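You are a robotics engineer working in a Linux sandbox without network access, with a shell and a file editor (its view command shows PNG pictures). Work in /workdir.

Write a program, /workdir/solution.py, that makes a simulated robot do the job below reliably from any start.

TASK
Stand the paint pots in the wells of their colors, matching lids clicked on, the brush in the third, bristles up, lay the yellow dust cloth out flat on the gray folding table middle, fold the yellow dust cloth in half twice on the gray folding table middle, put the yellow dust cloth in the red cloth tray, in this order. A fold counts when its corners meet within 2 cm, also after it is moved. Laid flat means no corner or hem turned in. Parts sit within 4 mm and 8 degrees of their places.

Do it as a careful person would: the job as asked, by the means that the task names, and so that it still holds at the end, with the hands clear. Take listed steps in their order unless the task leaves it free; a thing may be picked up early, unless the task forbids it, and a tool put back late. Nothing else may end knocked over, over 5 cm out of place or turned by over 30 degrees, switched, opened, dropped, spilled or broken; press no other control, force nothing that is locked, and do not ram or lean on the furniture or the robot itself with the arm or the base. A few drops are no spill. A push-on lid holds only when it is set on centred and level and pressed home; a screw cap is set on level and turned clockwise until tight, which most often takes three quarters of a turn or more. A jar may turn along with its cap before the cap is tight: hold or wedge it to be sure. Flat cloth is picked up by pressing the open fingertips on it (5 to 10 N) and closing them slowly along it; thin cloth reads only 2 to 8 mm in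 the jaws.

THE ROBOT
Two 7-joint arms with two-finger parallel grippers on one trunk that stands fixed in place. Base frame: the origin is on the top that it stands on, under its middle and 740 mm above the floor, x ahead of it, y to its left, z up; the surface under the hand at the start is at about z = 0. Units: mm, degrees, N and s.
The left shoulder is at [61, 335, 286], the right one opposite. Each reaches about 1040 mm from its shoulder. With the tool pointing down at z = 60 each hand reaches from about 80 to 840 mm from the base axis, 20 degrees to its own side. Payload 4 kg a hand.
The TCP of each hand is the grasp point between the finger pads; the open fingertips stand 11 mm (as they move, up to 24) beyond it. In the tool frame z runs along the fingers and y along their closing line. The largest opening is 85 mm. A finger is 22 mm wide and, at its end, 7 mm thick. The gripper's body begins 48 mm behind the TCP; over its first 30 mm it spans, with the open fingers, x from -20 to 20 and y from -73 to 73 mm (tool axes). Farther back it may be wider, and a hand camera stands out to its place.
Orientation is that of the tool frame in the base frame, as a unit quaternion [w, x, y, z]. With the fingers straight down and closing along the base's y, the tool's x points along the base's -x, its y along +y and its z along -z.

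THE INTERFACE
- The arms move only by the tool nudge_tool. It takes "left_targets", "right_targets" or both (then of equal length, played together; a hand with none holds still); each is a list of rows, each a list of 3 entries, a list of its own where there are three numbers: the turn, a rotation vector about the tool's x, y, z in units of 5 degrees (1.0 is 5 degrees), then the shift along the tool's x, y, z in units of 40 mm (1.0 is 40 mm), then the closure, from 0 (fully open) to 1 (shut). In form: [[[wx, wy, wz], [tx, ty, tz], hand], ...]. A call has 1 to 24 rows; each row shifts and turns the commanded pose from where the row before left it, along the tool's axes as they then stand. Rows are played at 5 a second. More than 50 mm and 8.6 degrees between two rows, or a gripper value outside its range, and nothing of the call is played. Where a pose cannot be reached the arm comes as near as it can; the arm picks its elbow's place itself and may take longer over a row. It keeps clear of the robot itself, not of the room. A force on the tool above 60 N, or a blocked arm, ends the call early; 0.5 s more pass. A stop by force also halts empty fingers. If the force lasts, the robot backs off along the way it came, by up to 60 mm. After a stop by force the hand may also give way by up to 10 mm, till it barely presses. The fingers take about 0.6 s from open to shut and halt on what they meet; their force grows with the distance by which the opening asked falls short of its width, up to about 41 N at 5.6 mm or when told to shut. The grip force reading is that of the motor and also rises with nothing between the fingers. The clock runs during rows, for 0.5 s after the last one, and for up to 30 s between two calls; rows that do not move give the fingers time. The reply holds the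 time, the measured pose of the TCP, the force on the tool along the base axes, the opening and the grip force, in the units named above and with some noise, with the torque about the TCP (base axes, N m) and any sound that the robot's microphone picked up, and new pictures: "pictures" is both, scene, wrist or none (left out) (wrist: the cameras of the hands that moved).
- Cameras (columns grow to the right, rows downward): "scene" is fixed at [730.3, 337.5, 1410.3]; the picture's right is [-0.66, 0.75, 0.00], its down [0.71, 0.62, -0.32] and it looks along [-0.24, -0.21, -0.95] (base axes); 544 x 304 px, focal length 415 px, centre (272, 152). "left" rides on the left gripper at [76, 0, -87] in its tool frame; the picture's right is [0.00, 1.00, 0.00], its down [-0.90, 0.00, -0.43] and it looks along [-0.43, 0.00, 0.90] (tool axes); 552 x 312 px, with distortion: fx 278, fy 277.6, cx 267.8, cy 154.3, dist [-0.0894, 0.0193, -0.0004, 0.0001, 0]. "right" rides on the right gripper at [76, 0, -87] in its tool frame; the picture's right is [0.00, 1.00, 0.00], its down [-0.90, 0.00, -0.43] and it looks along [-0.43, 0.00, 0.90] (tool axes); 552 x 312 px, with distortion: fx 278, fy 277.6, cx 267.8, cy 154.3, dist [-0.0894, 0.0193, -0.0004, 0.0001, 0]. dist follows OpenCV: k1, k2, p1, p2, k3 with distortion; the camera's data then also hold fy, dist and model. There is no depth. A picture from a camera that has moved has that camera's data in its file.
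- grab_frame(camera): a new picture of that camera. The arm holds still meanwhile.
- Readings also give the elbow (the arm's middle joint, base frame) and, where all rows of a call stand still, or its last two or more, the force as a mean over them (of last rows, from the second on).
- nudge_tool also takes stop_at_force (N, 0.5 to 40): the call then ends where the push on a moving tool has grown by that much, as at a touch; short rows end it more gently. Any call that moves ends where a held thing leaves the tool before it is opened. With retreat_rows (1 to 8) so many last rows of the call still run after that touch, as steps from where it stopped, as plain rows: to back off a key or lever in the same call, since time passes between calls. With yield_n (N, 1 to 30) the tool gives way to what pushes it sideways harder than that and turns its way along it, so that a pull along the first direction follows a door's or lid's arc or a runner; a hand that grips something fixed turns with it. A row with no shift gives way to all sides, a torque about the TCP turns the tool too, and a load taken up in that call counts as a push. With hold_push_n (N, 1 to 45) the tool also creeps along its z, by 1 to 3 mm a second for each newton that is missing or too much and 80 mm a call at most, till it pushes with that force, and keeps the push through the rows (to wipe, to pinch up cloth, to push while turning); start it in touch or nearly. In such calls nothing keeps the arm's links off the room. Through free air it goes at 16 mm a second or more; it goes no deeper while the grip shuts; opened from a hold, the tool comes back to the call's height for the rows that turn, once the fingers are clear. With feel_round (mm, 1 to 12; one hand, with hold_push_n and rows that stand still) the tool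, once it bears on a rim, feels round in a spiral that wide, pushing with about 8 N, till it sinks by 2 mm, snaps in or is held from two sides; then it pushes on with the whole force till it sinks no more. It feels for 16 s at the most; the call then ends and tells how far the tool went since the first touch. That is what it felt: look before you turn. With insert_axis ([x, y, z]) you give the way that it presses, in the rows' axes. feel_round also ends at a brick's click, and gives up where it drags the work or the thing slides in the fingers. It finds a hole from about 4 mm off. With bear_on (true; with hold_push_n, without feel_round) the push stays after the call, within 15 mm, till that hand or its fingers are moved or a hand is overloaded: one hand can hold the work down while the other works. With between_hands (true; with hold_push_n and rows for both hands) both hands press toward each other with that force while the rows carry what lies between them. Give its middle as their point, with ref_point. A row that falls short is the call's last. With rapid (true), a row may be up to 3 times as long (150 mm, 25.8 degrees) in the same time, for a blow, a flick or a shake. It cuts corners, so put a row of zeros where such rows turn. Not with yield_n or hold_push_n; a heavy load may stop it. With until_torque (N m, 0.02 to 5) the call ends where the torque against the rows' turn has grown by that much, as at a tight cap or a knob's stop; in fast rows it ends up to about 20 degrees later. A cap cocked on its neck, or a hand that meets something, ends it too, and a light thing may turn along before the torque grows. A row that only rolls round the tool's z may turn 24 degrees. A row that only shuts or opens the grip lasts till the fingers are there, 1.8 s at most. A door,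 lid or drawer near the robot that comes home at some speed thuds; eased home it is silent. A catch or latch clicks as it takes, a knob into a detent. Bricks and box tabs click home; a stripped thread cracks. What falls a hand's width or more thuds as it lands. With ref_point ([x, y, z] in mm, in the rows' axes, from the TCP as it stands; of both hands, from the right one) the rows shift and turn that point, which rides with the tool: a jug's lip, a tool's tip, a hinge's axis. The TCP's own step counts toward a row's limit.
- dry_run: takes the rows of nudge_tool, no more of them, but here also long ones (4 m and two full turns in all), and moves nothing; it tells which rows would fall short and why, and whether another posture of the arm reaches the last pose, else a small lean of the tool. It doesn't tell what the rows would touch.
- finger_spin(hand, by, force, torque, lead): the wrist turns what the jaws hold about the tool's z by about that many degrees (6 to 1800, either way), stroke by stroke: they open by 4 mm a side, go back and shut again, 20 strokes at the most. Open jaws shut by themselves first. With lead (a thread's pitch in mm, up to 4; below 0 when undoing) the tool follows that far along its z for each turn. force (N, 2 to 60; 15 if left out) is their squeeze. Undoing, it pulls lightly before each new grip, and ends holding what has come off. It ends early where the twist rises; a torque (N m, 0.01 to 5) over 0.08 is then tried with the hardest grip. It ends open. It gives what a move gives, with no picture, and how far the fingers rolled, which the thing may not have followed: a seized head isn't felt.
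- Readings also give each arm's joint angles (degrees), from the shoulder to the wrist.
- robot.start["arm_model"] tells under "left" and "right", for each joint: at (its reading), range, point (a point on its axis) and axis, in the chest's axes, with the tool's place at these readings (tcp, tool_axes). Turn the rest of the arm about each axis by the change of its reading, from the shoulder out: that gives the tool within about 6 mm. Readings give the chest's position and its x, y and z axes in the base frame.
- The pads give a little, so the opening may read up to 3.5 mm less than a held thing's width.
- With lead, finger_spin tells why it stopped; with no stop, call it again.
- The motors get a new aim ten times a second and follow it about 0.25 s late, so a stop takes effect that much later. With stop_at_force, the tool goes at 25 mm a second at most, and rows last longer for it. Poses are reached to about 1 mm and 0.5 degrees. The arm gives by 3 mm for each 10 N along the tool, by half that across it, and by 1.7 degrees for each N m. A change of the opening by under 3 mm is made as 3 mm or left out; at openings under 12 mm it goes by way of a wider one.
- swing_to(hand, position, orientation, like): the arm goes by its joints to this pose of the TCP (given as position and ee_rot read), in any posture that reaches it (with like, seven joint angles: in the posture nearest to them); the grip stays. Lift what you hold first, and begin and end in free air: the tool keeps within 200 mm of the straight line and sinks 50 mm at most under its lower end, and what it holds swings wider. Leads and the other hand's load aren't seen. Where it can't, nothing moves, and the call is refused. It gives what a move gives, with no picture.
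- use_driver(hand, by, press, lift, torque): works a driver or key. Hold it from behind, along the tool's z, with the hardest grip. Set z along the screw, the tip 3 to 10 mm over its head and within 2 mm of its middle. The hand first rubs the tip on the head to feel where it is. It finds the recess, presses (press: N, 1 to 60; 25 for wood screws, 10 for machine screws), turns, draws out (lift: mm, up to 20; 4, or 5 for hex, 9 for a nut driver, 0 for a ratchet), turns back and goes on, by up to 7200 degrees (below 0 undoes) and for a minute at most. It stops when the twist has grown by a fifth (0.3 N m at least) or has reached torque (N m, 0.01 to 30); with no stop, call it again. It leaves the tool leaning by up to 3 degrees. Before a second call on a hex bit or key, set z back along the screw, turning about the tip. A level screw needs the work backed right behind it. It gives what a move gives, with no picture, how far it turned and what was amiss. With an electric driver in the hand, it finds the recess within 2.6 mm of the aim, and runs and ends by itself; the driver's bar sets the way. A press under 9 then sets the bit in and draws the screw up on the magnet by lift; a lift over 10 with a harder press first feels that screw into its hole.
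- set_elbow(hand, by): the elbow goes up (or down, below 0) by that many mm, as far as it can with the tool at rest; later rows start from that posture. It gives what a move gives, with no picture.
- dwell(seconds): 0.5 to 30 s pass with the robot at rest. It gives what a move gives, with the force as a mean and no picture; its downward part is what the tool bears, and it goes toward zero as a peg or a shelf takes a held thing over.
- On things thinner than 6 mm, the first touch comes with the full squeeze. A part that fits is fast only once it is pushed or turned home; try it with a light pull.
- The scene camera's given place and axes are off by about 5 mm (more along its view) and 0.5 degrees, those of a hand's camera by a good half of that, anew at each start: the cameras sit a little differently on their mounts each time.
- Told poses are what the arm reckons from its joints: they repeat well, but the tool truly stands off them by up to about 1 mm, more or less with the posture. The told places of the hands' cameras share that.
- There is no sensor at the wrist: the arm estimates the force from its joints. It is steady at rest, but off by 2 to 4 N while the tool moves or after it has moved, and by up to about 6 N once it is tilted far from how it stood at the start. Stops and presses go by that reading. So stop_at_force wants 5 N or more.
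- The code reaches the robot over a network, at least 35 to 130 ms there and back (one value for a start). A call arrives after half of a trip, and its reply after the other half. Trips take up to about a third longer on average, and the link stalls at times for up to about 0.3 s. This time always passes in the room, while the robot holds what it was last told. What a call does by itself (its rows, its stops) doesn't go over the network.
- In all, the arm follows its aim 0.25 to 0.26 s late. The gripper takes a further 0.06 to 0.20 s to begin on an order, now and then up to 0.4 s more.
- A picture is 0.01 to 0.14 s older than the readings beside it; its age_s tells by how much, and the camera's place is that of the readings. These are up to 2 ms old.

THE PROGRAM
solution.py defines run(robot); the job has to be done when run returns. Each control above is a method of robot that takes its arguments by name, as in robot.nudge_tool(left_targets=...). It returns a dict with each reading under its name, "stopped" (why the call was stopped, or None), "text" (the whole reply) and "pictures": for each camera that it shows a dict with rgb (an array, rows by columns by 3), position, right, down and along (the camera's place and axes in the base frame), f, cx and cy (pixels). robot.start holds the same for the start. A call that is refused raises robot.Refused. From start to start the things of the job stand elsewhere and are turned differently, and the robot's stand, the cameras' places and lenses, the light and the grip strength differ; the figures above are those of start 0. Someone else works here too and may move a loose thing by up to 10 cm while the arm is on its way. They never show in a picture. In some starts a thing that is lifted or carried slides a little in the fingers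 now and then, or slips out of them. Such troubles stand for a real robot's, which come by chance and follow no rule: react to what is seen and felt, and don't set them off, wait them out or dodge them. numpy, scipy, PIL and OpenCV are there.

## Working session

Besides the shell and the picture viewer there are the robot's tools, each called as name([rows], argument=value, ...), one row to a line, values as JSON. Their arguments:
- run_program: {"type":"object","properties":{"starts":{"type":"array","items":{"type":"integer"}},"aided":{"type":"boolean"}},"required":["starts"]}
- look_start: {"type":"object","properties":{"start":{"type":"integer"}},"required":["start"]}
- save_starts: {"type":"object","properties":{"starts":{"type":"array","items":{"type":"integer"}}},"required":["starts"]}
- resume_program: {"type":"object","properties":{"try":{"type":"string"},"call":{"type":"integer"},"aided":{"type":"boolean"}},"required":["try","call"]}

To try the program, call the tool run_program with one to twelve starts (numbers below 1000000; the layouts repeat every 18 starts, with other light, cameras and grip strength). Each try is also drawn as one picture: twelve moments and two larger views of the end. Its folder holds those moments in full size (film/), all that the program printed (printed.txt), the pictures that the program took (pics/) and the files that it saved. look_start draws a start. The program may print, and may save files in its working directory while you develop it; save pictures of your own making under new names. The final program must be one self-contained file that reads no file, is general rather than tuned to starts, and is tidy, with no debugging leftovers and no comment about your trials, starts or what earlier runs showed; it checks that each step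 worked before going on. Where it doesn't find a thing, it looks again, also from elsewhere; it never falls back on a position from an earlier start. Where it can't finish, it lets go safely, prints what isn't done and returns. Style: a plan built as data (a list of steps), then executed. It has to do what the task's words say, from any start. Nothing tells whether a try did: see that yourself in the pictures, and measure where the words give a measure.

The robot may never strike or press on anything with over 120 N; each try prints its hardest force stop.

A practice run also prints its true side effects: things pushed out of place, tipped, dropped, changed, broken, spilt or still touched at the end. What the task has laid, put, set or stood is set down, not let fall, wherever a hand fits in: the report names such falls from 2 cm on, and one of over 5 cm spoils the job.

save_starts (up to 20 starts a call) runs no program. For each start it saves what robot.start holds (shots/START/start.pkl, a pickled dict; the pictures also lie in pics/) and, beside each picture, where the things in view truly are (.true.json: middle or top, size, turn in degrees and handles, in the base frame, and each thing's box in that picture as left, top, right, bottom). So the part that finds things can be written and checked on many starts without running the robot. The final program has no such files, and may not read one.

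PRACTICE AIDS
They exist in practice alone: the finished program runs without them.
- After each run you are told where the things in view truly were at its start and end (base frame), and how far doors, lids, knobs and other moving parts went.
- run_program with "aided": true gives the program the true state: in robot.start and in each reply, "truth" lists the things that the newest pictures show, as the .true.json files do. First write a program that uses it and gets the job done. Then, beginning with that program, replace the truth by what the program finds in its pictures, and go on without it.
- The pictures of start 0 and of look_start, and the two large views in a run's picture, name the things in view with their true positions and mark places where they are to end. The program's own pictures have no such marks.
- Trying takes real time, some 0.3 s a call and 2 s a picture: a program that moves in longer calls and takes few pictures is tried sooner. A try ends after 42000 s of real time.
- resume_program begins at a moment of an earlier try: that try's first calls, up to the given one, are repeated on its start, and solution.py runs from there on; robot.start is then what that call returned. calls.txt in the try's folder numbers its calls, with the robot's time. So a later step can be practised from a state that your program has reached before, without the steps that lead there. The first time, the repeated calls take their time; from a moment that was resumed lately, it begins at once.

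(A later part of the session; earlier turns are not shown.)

```bash
cd /workdir; cat src/h_work.py
```

```text
# ---------------------------------------------------------------- the steps with the cloth
# A folded cloth's outline is kept in one order. Folded once: an open corner, the two ends of the crease, the other open
# corner. Folded twice: the second crease's open end, the cloth's centre, the first crease's ends, the corners that meet.

HALF, QUARTER = np.array([274.0, 167.0]), np.array([168.0, 139.0])


def ordered(quad, like):
    """The corners of a four-sided figure in the order of those of a like one."""
    orders = [np.roll(quad[::step], shift, 0) for step in (1, -1) for shift in range(4)]
    return min(orders, key=lambda order: ((order - order.mean(0) - like + like.mean(0)) ** 2).sum())


class ClothWork:
    """Spreading, folding and stowing the cloth; each step ends with a look at what it has done."""
    QUARTER_LIMITS = (12, 12, 10, 10)
    SECOND_LEAN = (-12, -24, -34, -38, -38, -38, -38)
    OVERHANG, FACE_LEAN, TRAY_LEAN = 34.0, 70.0, 25.0

    def __init__(self, scene):
        self.scene, self.body, self.handler = scene, scene.body, ClothHandler(scene)
        self.near, self.corners, self.first_fold = None, None, None
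        self.loose = None                                   # where the top layer of a folded cloth can be taken, and the way in
        self.awkward = []                                   # where the cloth has lain flat but could not be folded
        self.misses, self.creased = 0, False
        self.random = np.random.default_rng(0)

    def see(self, height, corners=None, z=2.0):
        """The cloth from above, whole if it can be had; it is sought all over the table if need be."""
        body, scene, yaw = self.body, self.scene, 0.0
        if corners is not None:
            self.near, yaw = corners.mean(0), np.clip(wrap(box_round(corners)[1] + 90, 180), -60, 60)
        if rows_between(body.right.aim, body.rest_pose(body.right)) > 0.5:
            body.travel({body.right: body.rest_pose(body.right)})
        spots, sheet = [spot[0] for spot in SURVEY + FURTHER], None
        for attempt in range(len(spots)):
            view = scene.look(self.near, height, yaw, ahead=0.17 * height)
            try:
                sheet = Sheet(view, self.near, z=z)
            except Trouble:
                self.near, height = np.array(spots[attempt], float), 500
                continue
            self.near = sheet.centre
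            if sheet.whole or attempt >= 3:
                return sheet
            height, yaw = min(height + 50, 560), (yaw, 30, -30)[attempt]
        raise Trouble("the cloth was not found")

    # ------------------------------------------------------------ spreading

    @staticmethod
    def corner_grip(corner, side):
        """The pinch near a corner that closes along its first or its second side."""
        along, turn = corner.sides[side], (1, -1)[side]
        angle = np.clip((corner.sides[1] - corner.sides[0]) % 360, 30, 90)
        depth = 30 + 12 / math.tan(math.radians(angle))
        return Grip(corner.xy + heading(along) * depth + heading(along + 90 * turn) * 12, along, 40, 15, slant=45 * turn)

    def edge_hold(self, grips, span, body):
        """The hold by two points of the cloth's edge. The wider they are apart, the less hangs below them."""
        length = min(np.prod(CLOTH) / (span + 29), CLOTH[0] + 10)
        return Lay(grips, span, length - 49, 30, max(span + 27, CLOTH[1] - 30), body, nearest=230,
                   lean=(Lay.LEAN / 2, Lay.LEAN, Lay.LEAN, Lay.LEAN, -2.5, -2.5), strict=6,
                   then=lambda flight: [self.first_hold(flight.shape, 6.0)],
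                   after=lambda flight: 15 * sum(abs(ordered(quad, flight.shape) - flight.shape).max() < 50 for quad in self.awkward))

    def corner_holds(self, sheet, luck):
        """Ways to hang the cloth by a hem or by one corner, each with its promise, the most promising first."""
        holds = []
        for (worth, a, b, length), sides in itertools.product(sheet.hems(), ((1, 0), (0, 0), (1, 1))):
            grips, askew = [self.corner_grip(a, sides[0]), self.corner_grip(b, sides[1])], sides != (1, 0)
            holds.append((worth * 0.45 ** askew, self.edge_hold(grips, length - 29 - 18 * askew, bearing(b.xy - a.xy) + 90)))
        for corner, side in itertools.product(sheet.corners()[:6], (0, 1)):
            grip = self.corner_grip(corner, side)
            holds.append((0.005 + 0.03 * corner.trust,
                          Lay([grip], 0, math.hypot(*CLOTH) - 45, 30, 200, grip.heading + grip.slant, stray=3, nearest=280)))
        return sorted(((worth * self.random.uniform(luck, 1), hold) for worth, hold in holds), key=lambda pair: -pair[0])

    def spread(self, sheet, luck):
        """Lifts the cloth and lays it down anew; gives its corners as they are meant to lie, or None."""
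        handler, least, flight = self.handler, math.inf, None
        for worth, hold in self.corner_holds(sheet, luck):
            doubt = -25 * math.log(worth + 1e-9)
            if doubt + 8 > least:
                break
            option = handler.plan(hold)
            if option and doubt + option.cost < least:
                least, flight = doubt + option.cost, option
        if not flight:
            raise Trouble("no corner of the cloth can be reached")
        return self.lay(flight, 9)

    def lay(self, flight, force):
        if self.handler.pinch(flight, force).min() < 1.6:
            return self.handler.put_back(flight, flight.hold.grips[0].opening + 2)
        self.loose = None
        self.handler.glide(flight)
        self.handler.set_down(flight)
        return flight.shape

    def unfold(self, attempt):
        """Opens a fold that is not true. A small, light pinch takes the top layer alone."""
        place, inward = self.loose
        grip = Grip(place + inward * (31, 46, 38)[attempt % 3], bearing(inward), 35 + 3 * attempt, slant=0.0)
        flight = self.handler.plan(Lay([grip], 0, 340, 40, 200, grip.heading, stray=3, nearest=280))
        return flight and self.lay(flight, 7 + attempt)

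    def smooth_corners(self, corners):
        """Presses down each corner, as one that stands up would be turned in by a fold."""
        for corner, before, after in zip(corners, np.roll(corners, 1, 0), np.roll(corners, -1, 0)):
            outward = unit(unit(corner - before) + unit(corner - after))
            self.handler.pat([corner - outward * 16], outward, sweep=28)

    def lay_flat(self):
        scene, shape = self.scene, None
        scene.heap = []
        self.near = scene.middle + (40, -30) if self.near is None else self.near
        scene.tray.find(scene.look(scene.tray.xy, 400, -20, ahead=60))
        for attempt in range(14):
            sheet = self.see(480, shape)
            limits = (18, 14, 9, 9) if self.creased else (5.5, 10, 7.5, 7.5) if attempt < 4 else (8, 12, 8, 8)
            placed = self.handler.outside(sheet.quad()) < 0.3
            if placed and sheet.fits(CLOTH, *np.add(limits, (1.5, 1.5, 0, 12))):
                self.smooth_corners(sheet.quad())
                sheet = self.see(480, sheet.quad())
            if placed and sheet.fits(CLOTH, *limits):
                self.first_fold = self.handler.plan(self.first_hold(sheet.quad()))
                if self.first_fold and self.first_fold.cost < FORBIDDEN / 2:
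                    return
                self.awkward.append(sheet.quad())
            if self.loose and sheet.folded and attempt < 3:
                shape = self.unfold(attempt)
            else:
                shape = self.spread(sheet, 1.0 if attempt < 2 and (shape is not None or not attempt) else 0.3)
        raise Trouble("the cloth does not come to lie flat")

    # ------------------------------------------------------------ folding

    @staticmethod
    def middle_hold(a, b, length, insets, opening=54.0, **how):
        """The hold by the two ends of a line across the middle of a cloth of this length."""
        line = unit(b - a)
        grips = [Grip(xy, bearing(line) + 90, opening, upright=7) for xy in (a + line * insets[0], b - line * insets[1])]
        return Hold(grips, apart(a, b) - sum(insets) - 2, (length - opening) / 2, opening / 2 - 4, apart(a, b), **how)

    def first_hold(self, corners, wider=None):
        """The hold by the middles of the long sides.

        A hem is a little wider for having been pulled taut. It had better come on top, since it then goes the longer way
        round the second fold. If it is not measured, the hem between the first two corners is so much wider."""
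        def second_holds(flight):
            half = flight.shape[[3, 0, 1, 2]]
            return [self.second_hold(spun(half - half.mean(0), turn) + half.mean(0) - (abs(turn) * 1.5, 0)) for turn in (0, -5, 5)]

        crosswise = apart(corners[1], corners[2]) > apart(corners[0], corners[1])
        corners = np.roll(corners, -int(crosswise), 0)
        wider = apart(corners[0], corners[3]) - apart(corners[1], corners[2]) if wider is None else wider * crosswise
        inset = (14, 17, 12)[self.misses % 3]
        return self.middle_hold(corners[:2].mean(0), corners[2:].mean(0), CLOTH[0], (inset, inset), lean=(-15, -34, -38),
                                rear=unit(corners[0] - corners[1]) * np.clip(wider, -8, 8), then=second_holds)

    def second_hold(self, half):
        """The hold by the middles of the open side and of the crease."""
        def turn_to_edge(flight):
            corners = self.landed_quarter(flight)
            return (wrap(120 - bearing(corners[3] - corners[1])) / 110) ** 2

        return self.middle_hold(half[[0, 3]].mean(0), half[1:3].mean(0), CLOTH[1], (16, 14), FULL_OPEN,
                                lean=self.SECOND_LEAN, after=turn_to_edge)

    @staticmethod
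    def landed_quarter(flight):
        open_end = flight.part(-1)[0][0]
        first = apart(open_end, flight.shape[0]) < apart(open_end, flight.shape[1])
        return flight.shape[[0, 1, 2, 3] if first else [1, 0, 3, 2]]

    def wings(self, flight):
        """What each hand's camera sees of the pinched cloth: for either side, how far it reaches mostly, and at the most."""
        return np.array([wings(self.scene.shoot(hand), hand) for hand in flight.keys])

    def fold_once(self):
        flight = self.first_fold
        held, reaches = self.handler.pinch(flight, 9), self.wings(flight)[:, :, 1]
        if held.min() < 1.9 or np.any(abs(reaches[:, 0] - reaches[:, 1]) > 16):
            self.misses += 1
            self.handler.put_back(flight, 80)
            raise Trouble("the middles of the cloth's sides could not be taken")
        self.handler.glide(flight)
        self.handler.let_go(flight)
        self.check_half(flight.shape[[3, 0, 1, 2]], 16)

    def check_half(self, corners, limit):
        """Looks at the cloth that is folded once: a layer that stands out makes it too long, or spoils its outline."""
        sheet = self.see(360, corners)
        self.corners = corners = ordered(sheet.quad(), corners)
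        self.loose = corners[[0, 3]].mean(0), unit(corners[1] + corners[2] - corners[0] - corners[3])
        skew = abs(apart(*corners[:2]) - apart(*corners[2:]))
        if skew > limit - 1.5 or apart(corners[0], corners[3]) > HALF[0] + limit or not sheet.fits(HALF, limit + 4, 12, limit, limit):
            raise Trouble("the first fold is not true")

    def press_side(self, a, b, height):
        """Presses the folded cloth's side between these two corners flat."""
        line = unit(b - a)
        outward = across(line) * np.sign(across(line) @ (a - self.corners.mean(0)))
        self.handler.pat(np.linspace(a + line * 13, b - line * 13, round(apart(a, b) / 28)) - outward * 7, outward, height)

    def press_crease(self):
        self.press_side(*self.corners[1:3], 2.0)
        self.creased = True
        self.check_half(self.corners, 8)

    def take_both_layers(self):
        """Pinches the cloth that is folded once. Both layers are held if neither stays behind on the table."""
        for _ in range(3):
            flight = self.handler.plan(self.second_hold(self.corners))
            if not flight:
                break
            held, reaches = self.handler.pinch(flight, 14), self.wings(flight)
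            mostly, most = reaches[:, :, 0], reaches[:, :, 1]
            if held.min() > 3 and held.max() < 9.5 and not (np.any(abs(np.diff(mostly)) > 12) or np.any(most - mostly > 10)):
                return flight
            self.handler.put_back(flight, FULL_OPEN)
            self.check_half(self.corners, 10)
        raise Trouble("both layers of the cloth could not be taken")

    def fold_again(self):
        flight = self.take_both_layers()
        self.handler.glide(flight)
        self.handler.let_go(flight)
        self.check_quarter(self.landed_quarter(flight), 8)
        self.press_side(*self.corners[:2], 5.0)
        self.check_quarter(self.corners, 0)

    def check_quarter(self, corners, slack):
        sheet = self.see(260, corners, 3)
        self.corners = corners = ordered(sheet.quad(), corners)
        self.loose = corners[0] + unit(corners[3] - corners[0]) * 45, unit(corners[1] - corners[0])
        if not sheet.fits(QUARTER, *np.add(self.QUARTER_LIMITS, slack)):
            raise Trouble("the second fold is not true")

    # ------------------------------------------------------------ into the tray

    def slide_to_edge(self):
        """Slides the folded cloth till the corners that meet stand out over the table's left edge."""
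        edge, shape = self.scene.middle[1] + HALF_TABLE[1], self.corners - self.corners[3]
        shape = spun(shape, 120 - bearing(-shape[1]))
        for short in (14, 0, 0, 0):
            goal = shape + (400, edge + self.OVERHANG - short)
            self.handler.drag(self.corners, goal)
            quad = ordered(self.see(260, goal, 3).quad(), goal)
            self.corners = spun(shape - shape[1], bearing(quad[0] - quad[1] + quad[3] - quad[2])
                                - bearing(shape[0] - shape[1] + shape[3] - shape[2])) + quad[1]
            if abs(self.corners[3, 1] - edge - self.OVERHANG) < 4:
                return
        raise Trouble("the cloth did not come to the table's edge")

    def tray_flight(self):
        """The hand's keys from the grip on the corners that meet, over the table and down into the tray."""
        tray, corners, hand = self.scene.tray, self.corners, self.body.left
        outward = unit(corners[3] - corners[1])
        facing, edge = bearing(outward), self.scene.middle[1] + HALF_TABLE[1]
        grip = corners[3] - outward * (corners[3, 1] - edge - 11 * abs(outward[0]) - 4) / outward[1]
        drop, slant = apart(grip, corners[1]), wrap(facing - bearing(corners[3] - corners[2]))
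        ways, costs = [], []
        for turn, side, hanging, landing in itertools.product(range(4), (-90, 90), (20, 32, 44), (self.TRAY_LEAN, 16)):
            yaw = tray.yaw + 90 * turn
            course = facing + wrap(yaw + slant - facing)
            ahead, slack = heading(course), (np.roll(tray.INSIDE, turn) - QUARTER) / 2
            end = tray.xy + ahead * (drop - math.hypot(*QUARTER) / 2) \
                - spun((slack - np.minimum(20, slack)) * np.sign(heading(slant)), yaw)
            rise = ((0, 4, self.FACE_LEAN), (5, 50, self.FACE_LEAN - 15), (50, 160, 40), (110, drop + 125, 20))
            glide = ((drop + 26, drop + 125, hanging), (drop + 26, drop + 50, hanging), (drop - 6, drop + 2, hanging),
                     (drop / 2 - 16, drop / 2 + 4, (hanging + landing) / 2), (18, 38, landing), (0, 12, landing))
            ways.append([tip_pose(grip - outward * back, z, facing + side, -outward * lean) for back, z, lean in rise]
                        + [tip_pose(end - ahead * back, z, course + side, -ahead * lean) for back, z, lean in glide])
            costs.append(abs(hanging - 30) / 20 + (self.TRAY_LEAN - landing) / 2 + turn % 2)
        costs = self.body.rate({hand: np.array(ways)}) + costs
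        if costs.min() >= FORBIDDEN:
            raise Trouble("no way into the tray")
        return np.array(ways[np.argmin(costs)]), outward

    def stow(self):
        body, hand, tray = self.body, self.body.left, self.scene.tray
        tray.find(self.scene.look(tray.xy, 400, -20, ahead=60))
        self.slide_to_edge()
        keys, outward = self.tray_flight()
        beside = moved(keys[0], outward * 55, opening=70)
        body.travel({hand: moved(beside, dz=135)})
        body.play_out(Path(hand).to(beside).to(moved(keys[0], opening=70), speed=70).wait(1))
        body.play_out(Path(hand).grip(14, 4).grip(0).wait(2))
        if hand.opening < 2.5:
            body.play_out(Path(hand).grip(70, 3).to(beside, speed=70).up(135))
            raise Trouble("the fingers missed the folded cloth")
        body.play_out(Path(hand).through([keys[1:3]], 110).through([keys[3:5]], 190).through([keys[5:6]], 120).wait(5))
        body.play_out(Path(hand).through([keys[6:8]], 130).through([keys[8:]], 80).wait(1))
        axes, loose = axes_of(hand.aim), moved(hand.aim, opening=32)
        loose[:3] += axes[:, 1] * np.sign(axes[2, 1]) * 14
        body.play_out(Path(hand).to(loose, rows=3).wait(2))
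        body.play_out(Path(hand).to(loose - np.r_[axes[:, 2] * 45, np.zeros(4)], speed=70).up(90))
        inside = rectangle(tray.xy, tray.yaw, *tray.INSIDE)
        if not self.see(280, inside, tray.FLOOR + 3).fits(QUARTER, 20, 20, 20, 20):
            raise Trouble("the cloth does not lie folded in the tray")
```

```bash
cd /workdir; cat src/g_cloth.py
```

```text
# ---------------------------------------------------------------- handling the cloth
# Most moves with the cloth are of one kind: pinch it, let it hang, glide it onto the table and let go.
# Held by two corners it spreads out. Held by the ends of its middle line it falls in half, corner on corner.

MIDDLE_SIZE = 400.0
ROBOT_BLOCKS = [block((0, 0), (0, 0), 50, 60), block((0, 0), (42, 0), 32, 110),
                block((61, 335), (61, 335), 54, 300), block((61, -335), (61, -335), 54, 300)]


@dataclasses.dataclass
class Grip:
    """A place to pinch: the fingers close along the heading, give or take the play in degrees."""
    xy: np.ndarray
    heading: float
    opening: float
    play: float = 0.0
    height: float = 2.0
    upright: float = 12.0       # the lean that costs one
    slant: float = None         # at a corner: from the heading to the line that halves the corner


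@dataclasses.dataclass
class Hold:
    """How the cloth hangs from its grips, and how it is to lie behind them when it has landed."""
    grips: list
    span: float                 # between the hands
    drop: float                 # from the fingertips down to the hem
    lead: float                 # of the cloth ahead of the hands
    width: float
    body: float = None          # held by an edge or a corner: the heading from there into the cloth
    lean: tuple = (0.0,)        # of the fingers, in the last keys
    strict: float = 12.0        # the miss of that lean that costs one
    rear: tuple = (0.0, 0.0)    # toward the side that had better trail, as long as the cost of its leading
    stray: float = 25.0         # the cost of landing wholly outside the table's middle
    nearest: float = 0.0        # the least x that is sought for the middle of the landed cloth
    then: object = None         # from a flight to the holds that may come next, the likeliest first
    after: object = None        # from a flight to the further cost of how it leaves the cloth
    EXACT = 0                   # in so many last keys the lean has to be the wished one

    @property
    def length(self):
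        return self.drop + self.lead

    @property
    def glide(self):
        """Rows of distance ahead and height of the fingertips that lay the cloth out behind them, hem first."""
        drop = self.drop
        return np.array([(0, drop + 18), (70, drop - 22), (drop / 2 + 58, drop / 2), (drop + 14, 32), (drop + 36, 18)])


class Lay(Hold):
    """A hold by an edge. Its glide ends straight down, so that the held hem lands ahead, and with a stroke onward."""
    OVER, SLANT, PULL, LEAN, EXACT = 28.0, -4.0, 2.8, 28.0, 2

    @property
    def length(self):
        return self.drop + self.lead + 20

    @property
    def glide(self):
        drop, end = self.drop, self.drop + 32
        return np.vstack([super().glide[:3], (drop + 10, self.OVER + 16), (end, self.OVER),
                          (end + self.SLANT, 10), (end + self.SLANT, 5), (end + 35, 5)])


@dataclasses.dataclass
class Flight:
    """A planned move: each hand's grip and its keys from the pinch on, and how the cloth lands."""
    cost: float
    hold: Hold
    grips: dict
    keys: dict
    course: float
    shape: np.ndarray           # the landed cloth's corners, the two by the hands first

    def part(self, first, last=None):
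        return [keys[first:last] for keys in self.keys.values()]


class ClothHandler:
    """Plans and makes single moves with the cloth."""

    def __init__(self, scene):
        self.scene, self.body = scene, scene.body

    # ------------------------------------------------------------ planning

    @staticmethod
    def pinch_ways(hand, grip):
        """The ways down onto a grip, with their costs."""
        ways, costs = [], []
        for turn in (0.0, -grip.play, grip.play)[:3 if grip.play else 1]:
            for yaw in hand.yaws(grip.xy, grip.heading + 90 + turn):
                for lean in (0, -4, 4, -10, 10, -20, 20):
                    low = tip_pose(grip.xy + heading(yaw) * lean * 0.4, grip.height + abs(lean) * 0.17, yaw,
                                   heading(yaw) * lean, grip.opening)
                    ways.append([moved(low, dz=SAFE_HEIGHT), moved(low, dz=40), low])
                    costs.append((turn / 15) ** 2 + (lean / grip.upright) ** 2)
        return np.array(ways), np.array(costs)

    def pinches(self, grips, keep=3):
        """The cheapest ways to take the grips, no two alike in their wrists' turns: (cost, {hand: (grip, pose)})."""
        body, found = self.body, []
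        for hands in itertools.permutations(body.hands):
            options = [self.pinch_ways(hand, grip) for hand, grip in zip(hands, grips)]
            options += [(np.array([[body.rest_pose(hands[1])] * 3]), 0.0)] * (2 - len(grips))
            trials = [Rehearsal(hand, ways, body.blocks(), steps=1) for hand, (ways, _) in zip(hands, options)]
            costs = [trial.cost + extra for trial, (_, extra) in zip(trials, options)]
            picks = np.array(list(itertools.product(*[np.argsort(cost)[:10] for cost in costs])))
            gaps = gap_between(trials[0].balls[picks[:, 0]], COARSE_RADII, trials[1].balls[picks[:, 1]], COARSE_RADII)
            total = sum(cost[pick] for cost, pick in zip(costs, picks.T)) + 2 * tightest(gaps, 10, 45)
            seen = []
            for i in np.argsort(total):
                lows = np.array([trial.ways[pick, -1] for trial, pick in zip(trials, picks[i])])
                if total[i] < FORBIDDEN and all(abs(lows[:, 3] - other).max() > 90 for other in seen):
                    seen.append(lows[:, 3])
                    found.append((float(total[i]), dict(zip(hands, zip(grips, lows)))))
        return sorted(found, key=lambda option: option[0])[:keep]

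    def ease(self, grips):
        """The cost of taking these grips."""
        return min([FORBIDDEN] + [cost for cost, _ in self.pinches(grips, 1)])

    def outside(self, corners):
        """The share of a rectangle that lies outside the table's middle."""
        u, v = (share.reshape(-1, 1) for share in np.meshgrid(*[np.linspace(0.03, 0.97, 12)] * 2))
        points = corners[..., :1, :] + u * (corners[..., 1:2, :] - corners[..., :1, :]) \
            + v * (corners[..., 3:, :] - corners[..., :1, :])
        return np.clip((abs(points - self.scene.middle).max(-1) - MIDDLE_SIZE / 2) / 24 + 0.5, 0, 1).mean(-1)

    def room(self, points):
        """How far these places on the table are from the robot and from all that stands there."""
        tray = self.scene.tray
        beside = (abs(spun(points - tray.xy, -tray.yaw)) - (tray.LENGTH / 2, tray.WIDTH / 2)).max(-1)
        return np.minimum(plan_gap(points, np.array(ROBOT_BLOCKS + self.body.things())).min(-1), beside)

    def landings(self, hold):
        """Places to land the cloth on: rows of cost, the hands' last x and y, and their course; and the cloth's corners."""
        shifts = np.array([(x, y) for x in range(-40, 161, 20) for y in range(-120, 121, 30)], float)
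        centres = np.maximum(self.scene.middle, (hold.nearest, -math.inf)) + shifts
        along, aside = np.linspace(20 - hold.glide[-1, 0], hold.lead + 6, 21), np.linspace(-0.5, 0.5, 17) * hold.width
        swept = np.array([*itertools.product(along, aside[::8]), *itertools.product(along[::10], aside)])
        rows, corners = [], []
        for course in range(-180, 180, 15):
            ends = centres + heading(course) * (hold.length / 2 - hold.lead)
            shapes = centres[:, None] + rectangle((0, 0), course, hold.length, hold.width)
            cost = hold.stray * self.outside(shapes) + (shifts ** 2).sum(1) / 130 ** 2 \
                + 2 * squeeze(self.room(ends[:, None] + spun(swept, course)).min(1), 4, 25)
            best = np.argsort(cost)[[0, 1, 2, 4, 7, 11, 17, 25]]
            rows.append(np.c_[cost[best], ends[best], np.full(len(best), course)]), corners.append(shapes[best])
        rows, corners = np.vstack(rows), np.vstack(corners)
        return rows[rows[:, 0] < FORBIDDEN], corners[rows[:, 0] < FORBIDDEN]

    @staticmethod
    def ways(hold, taken, ends, courses):
        """For each landing, each hand's keys from the pinch to the end of the glide, and how far the cloth turns."""
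        glide, places = hold.glide, np.array([grip.xy for grip, _ in taken.values()])
        centre = places.mean(0)
        line = bearing(places[0] - places[-1]) if len(places) == 2 else hold.body + 90
        if hold.body is None:
            turns = wrap(courses - line - 90, 180)
        else:
            ahead = line + 90 + 180 * (abs(wrap(line + 90 - hold.body)) < 90)
            turns = wrap(courses - ahead)
        onward = np.array([heading(course) for course in courses])
        shares = np.r_[0, 0, 0.33, 0.67, [1] * (1 + len(glide))]
        ways = {}
        for (hand, (grip, low)), side in zip(taken.items(), (1, -1) if len(places) == 2 else (0,)):
            half = np.array([[heading(line + turn * share) * side for share in shares] for turn in turns])
            keys = np.zeros(half.shape[:2] + (7,))
            keys[:, :, :2] = centre + (ends - onward * glide[-1, 0] - centre)[:, None] * shares[:, None] + half * hold.span / 2
            keys[:, 5:, :2] += onward[:, None] * glide[:, :1]
            keys[:, 0, :2] = grip.xy
            keys[:, :, 2] = np.r_[max(min(110.0, hold.drop / 2), tip_of(low)[2]), [hold.drop + 45] * 4, glide[:, 1]]
            twist = 0.0
            if grip.slant is not None:
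                twist = wrap(bearing(-heading(line) * side - heading(ahead)) - grip.heading - grip.slant)
            keys[:, :, 3] = low[3] + turns[:, None] * shares + twist * np.r_[0, 0.5, [1] * (3 + len(glide))]
            ways[hand] = keys
        wishes = onward[:, None] * np.r_[[0] * (len(shares) - len(hold.lean)), hold.lean][:, None]
        leans = easy_leans({hand: keys[:, :, :3].reshape(-1, 3) for hand, keys in ways.items()}, wishes.reshape(-1, 2))
        for hand, (grip, low) in taken.items():
            keys = ways[hand]
            misses, last = leans[hand].reshape(wishes.shape) - wishes, len(shares) - hold.EXACT
            misses[:, last:] *= np.maximum(0, 1 - 6 / (np.linalg.norm(misses[:, last:], axis=2, keepdims=True) + 1e-9))
            keys[:, :, 4:6] = wishes + misses
            keys[:, 0, 4:6] = (keys[:, 0, 4:6] + low[4:6]) / 2
            ways[hand] = np.concatenate([np.tile(low, (len(turns), 1, 1)), by_tips(keys)], 1)
        return ways, turns

    def flights(self, hold):
        """The flights that can be made with a hold, the easiest first."""
        pinches = self.pinches(hold.grips)
        rows, shapes = self.landings(hold) if pinches else ((), ())
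        flights = []
        for cost, taken in pinches if len(rows) else ():
            ways, turns = self.ways(hold, taken, rows[:, 1:3], rows[:, 3])
            total = cost + rows[:, 0] + (turns / 120) ** 2 \
                + np.maximum(0, np.array([heading(angle) for angle in rows[:, 3] - turns]) @ hold.rear)
            easy, onward = np.ones(len(rows), bool), np.array([heading(course) for course in rows[:, 3]])
            for hand, keys in ways.items():
                leans = (keys[:, -len(hold.lean):, 4:6] * onward[:, None]).sum(2)
                total += (((leans - hold.lean) / hold.strict) ** 2).mean(1)
                if hold.EXACT:
                    total += 1.5 * np.maximum(leans[:, -1], 0) + np.linalg.norm(keys[:, -1, 4:6], axis=1) / 3
                azimuth = np.degrees(np.arctan2(*(keys[:, :, 1::-1] - hand.model.shoulder[1::-1]).transpose(2, 0, 1)))
                easy &= abs(keys[:, :, 3] - azimuth).max(1) < 185
            picks = np.flatnonzero(easy)[np.argsort(total[easy])[:48]]
            strains = self.body.rate({hand: keys[picks] for hand, keys in ways.items()}) if len(picks) else ()
            flights += [(Flight(total[i] + strain, hold, {hand: grip for hand, (grip, _) in taken.items()},
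                                {hand: keys[i] for hand, keys in ways.items()}, rows[i, 3], shapes[i]), strain)
                        for i, strain in zip(picks, strains)]
        flights.sort(key=lambda pair: pair[0].cost)
        for flight, strain in flights[:3] if flights and flights[0][0].cost >= FORBIDDEN else ():
            eased, flight.keys = self.body.polish(flight.keys, np.r_[[0.02] * (len(hold.glide) + 4), 0.1, 0.3])
            flight.cost += eased - strain
        return sorted((flight for flight, _ in flights if flight.cost < FORBIDDEN), key=lambda flight: flight.cost)

    def plan(self, hold):
        """The best flight for a hold, with a view to the move that is to follow it; or None."""
        tried = []
        for flight in self.flights(hold):
            if flight.cost >= min([FORBIDDEN] + [other.cost - 0.3 for other in tried]) or len(tried) == 16:
                break
            if all(abs(flight.shape - other.shape).max() > 45 for other in tried):
                flight.cost += hold.after(flight) if hold.after else 0
                if hold.then:
                    flight.cost += min(FORBIDDEN / 2, max(self.ease(following.grips) for following in hold.then(flight)))
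                tried.append(flight)
        tried.sort(key=lambda flight: flight.cost)
        best = None
        for flight in tried[:5]:
            if best and best.cost < flight.cost + 1.5:
                break
            if hold.then and flight.cost < FORBIDDEN / 2:
                following = self.flights(hold.then(flight)[0])
                flight.cost += min(following[0].cost, FORBIDDEN / 4) * 0.7 if following else FORBIDDEN / 2
            best = flight if not best or flight.cost < best.cost else best
        return best

    # ------------------------------------------------------------ moving

    def hover(self, lows):
        """Brings the fingertips just over these poses; a hand with none keeps out of the way."""
        body = self.body
        body.travel({hand: moved(lows[hand], dz=SAFE_HEIGHT) if hand in lows else body.rest_pose(hand) for hand in body.hands})
        body.play_out(Path(*lows).to(*[moved(low, dz=14) for low in lows.values()]))

    def press(self, hands, force):
        """Sets the hovering fingertips on the cloth."""
        self.body.play_out(Path(*hands).up(-13, rows=2))
        self.body.play(Path(*hands).wait(4), hold_push_n=force)

    def slide_jaws(self, hands, openings, force, stroke=(0.0, 0.0)):
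        """Opens or closes the fingers step by step while their tips stay pressed on the cloth.

        The tips reach out as they close, and the hand makes room for that a row late, so that the push never drops."""
        path, step = Path(*hands), np.array(stroke) / len(openings)
        rises = 0.6 * np.diff(tip_reach(np.r_[hands[0].aim[6], openings]))
        for opening, rise in zip(openings, rises if rises.sum() < 0 else np.r_[0.3, rises]):
            path.to(*[moved(p, step, rise, opening) for p in path.ends()])
        self.body.play(path.wait(2) if step.any() else path, hold_push_n=force)

    def rise_to(self, hands, height, speed):
        self.body.play_out(Path(*hands).to(*[moved(hand.aim, dz=height - tip_of(hand.aim)[2]) for hand in hands], speed=speed))

    def pinch(self, flight, force):
        """Pinches the cloth up and lifts it a little; gives the thickness in each of the hold's grips."""
        hands, opening = list(flight.keys), flight.hold.grips[0].opening
        self.hover({hand: keys[0] for hand, keys in flight.keys.items()})
        self.press(hands, force)
        self.slide_jaws(hands, [*np.linspace(opening, 14, max(2, round(opening / 16)))[1:], 0.0], force)
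        self.rise_to(hands, 26, 60)
        return np.array([hand.opening for hand in hands])

    def put_back(self, flight, opening):
        """Undoes a pinch: the fingers draw the cloth flat again as they open."""
        hands = list(flight.keys)
        self.rise_to(hands, 4, 60)
        self.body.play(Path(*hands).wait(3), hold_push_n=7)
        self.slide_jaws(hands, np.linspace(14, opening, round(opening / 14)), 7)
        self.rise_to(hands, 35, 90)

    def hang(self, flight):
        """Lifts the pinched cloth and draws the hands apart, a hem till it is taut. The rest of the flight keeps that span."""
        hands, wide = list(flight.keys), [keys[2] for keys in flight.keys.values()]
        slack = max(0.0, flight.hold.span - apart(flight.hold.grips[0].xy, flight.hold.grips[-1].xy))
        line = unit((tip_of(wide[0]) - tip_of(wide[-1]))[:2])

        def widened(by):
            return [moved(p, side * line * by / 2) for p, side in zip(wide, (1, -1))]

        def tension():
            return float((hands[-1].force - hands[0].force)[:2] @ line / 2)

        self.body.play_out(Path(*hands).through(flight.part(1, 2), 130).through([[p] for p in widened(-slack)], 190).wait(1))
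        if len(hands) < 2:
            return
        gain = -min(slack, 16) * isinstance(flight.hold, Lay)
        if slack + gain > 8 and self.body.play(Path(*hands).to(*widened(gain), speed=14), stop_at_force=12):
            gain = apart(*[tip_of(hand.pose) for hand in hands]) - flight.hold.span - 8
        if isinstance(flight.hold, Lay):
            for gain in np.arange(gain, min(gain + 37, 21), 4):
                self.body.play_out(Path(*hands).to(*widened(gain)).wait(3))
                if tension() > Lay.PULL:
                    break
            log('EV taut', round(flight.hold.span + gain), round(tension(), 1))
        first, second = flight.part(2)
        lines = (first - second)[:, :2] / np.linalg.norm((first - second)[:, :2], axis=1, keepdims=True)
        first[:, :2] += lines * gain / 2
        second[:, :2] -= lines * gain / 2

    def glide(self, flight):
        """Lets the pinched cloth hang, and lays it out behind the hands."""
        hands = list(flight.keys)
        self.hang(flight)
        self.body.play_out(Path(*hands).through(flight.part(2, 7), 190).wait(4))
        self.body.play_out(Path(*hands).through(flight.part(7, 9), 150).through(flight.part(9, 11), 90))

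    def let_go(self, flight):
        """Lets go of a crease and draws the fingers off it."""
        path = Path(*flight.keys).grip(36, 2).wait(1)
        self.body.play_out(path.to(*[moved(p, heading(flight.course) * 40, 30) for p in path.ends()], speed=80).up(70))

    def set_down(self, flight):
        """Lands the held hem. The fingers open, pressed on it, as they stroke onward, and so draw the pinches flat."""
        hands, landed = list(flight.keys), [moved(keys[-2], dz=np.linalg.norm(keys[-2, 4:6]) * 0.17) for keys in flight.keys.values()]
        self.body.play_out(Path(*hands).through(flight.part(-3, -2), 60).to(*landed, speed=60).wait(1))
        self.body.play(Path(*hands).wait(4), hold_push_n=9)
        self.slide_jaws(hands, np.linspace(12, 44, 5), 9, heading(flight.course) * np.diff(flight.hold.glide[-2:, 0]))
        self.body.play_out(Path(*hands).up(30, speed=90).up(70))

    def pat(self, spots, outward, height=2.0, sweep=0.0):
        """Presses the cloth flat with the shut fingertips, spot after spot. They sweep outward so far before they press."""
        body, options = self.body, []
        for hand in body.hands:
            ways, costs = [], []
            for yaw, lean, aside in itertools.product(hand.yaws(spots[0], bearing(outward) + 90), (0, -10, 10, -20, 20), (0, -5, 5)):
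                lows = [tip_pose(spot, height + abs(aside) * 0.19, yaw, outward * lean + across(outward) * aside)
                        for spot in (spots[0], spots[-1])]
                first = moved(lows[0], -outward * sweep)
                ways.append([moved(first, dz=SAFE_HEIGHT), first, *lows, moved(lows[1], dz=SAFE_HEIGHT)])
                costs.append((lean / 14) ** 2 + (aside / 4) ** 2 + abs(yaw - hand.aim[3]) / 180)
            costs = body.rate({hand: np.array(ways)}) + costs
            options.append((costs.min() + (hand is body.right), hand, ways[np.argmin(costs)]))
        cost, hand, way = min(options, key=lambda option: option[0])
        if cost >= FORBIDDEN:
            for part in np.array_split(spots, 2) if len(spots) > 2 else ():
                self.pat(part, outward, height, sweep)
            return
        body.travel({other: way[0] if other is hand else body.rest_pose(other) for other in body.hands})
        path = Path(hand)
        for low in np.linspace(way[2], way[3], len(spots)):
            first = moved(low, -outward * sweep)
            body.play_out(path.to(moved(first, dz=26)).through([[moved(first, dz=3), moved(low, dz=3)]], 60))
            body.play(Path(hand).wait(5), hold_push_n=14)
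            path = Path(hand).to(moved(low, dz=26))
        body.play_out(path.up(100))

    def drag(self, corners, goal):
        """Slides a folded cloth, with the open fingertips pressed on its middle, till its corners lie at the goal."""
        hand, start, end = self.body.left, corners.mean(0), goal.mean(0)
        diagonal = bearing(corners[3] - corners[1])
        shares, ways, costs = np.linspace(0, 1, 7), [], []
        least = wrap(bearing(goal[3] - goal[1]) - diagonal)
        for bow, late, yaw, lean, whole in itertools.product((0, 0.12, -0.1, -0.2), (0.0, 0.35), hand.yaws(start, diagonal, 45),
                                                             (0, -8, 8, -16, 16), (least, least + 360)[:1 + (least < -90)]):
            places = start + np.outer(shares, end - start) + np.outer(np.sin(np.pi * shares ** 0.7), across(end - start) * bow)
            turns = whole * np.clip((shares - late) / 0.6, 0, 1)
            room = self.room(np.array([place + spun(corners - start, turn) for place, turn in zip(places, turns)]))
            ways.append([pose(place, 7 + abs(lean) * 0.17, yaw + turn, heading(yaw + turn) * lean, 80) for place, turn in zip(places, turns)])
            costs.append(abs(bow) * 8 + abs(lean) / 4 + late + abs(whole) / 90 + abs(wrap(yaw - diagonal - 90, 180)) / 20
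                         + 3 * np.minimum(squeeze(room[1:].min(), 0, 30), 20))
        ways = by_tips(ways)
        costs = self.body.rate({hand: ways}) + costs
        if costs.min() >= FORBIDDEN:
            raise Trouble("no way to slide the cloth")
        way = ways[np.argmin(costs)]
        self.hover({hand: way[0]})
        self.press([hand], 9)
        self.body.play(Path(hand).through([way[1:] + np.eye(7)[2] * (hand.aim[2] - way[0, 2])], 90).wait(1), hold_push_n=9)
        self.body.play_out(Path(hand).up(30, speed=80).up(70))
```

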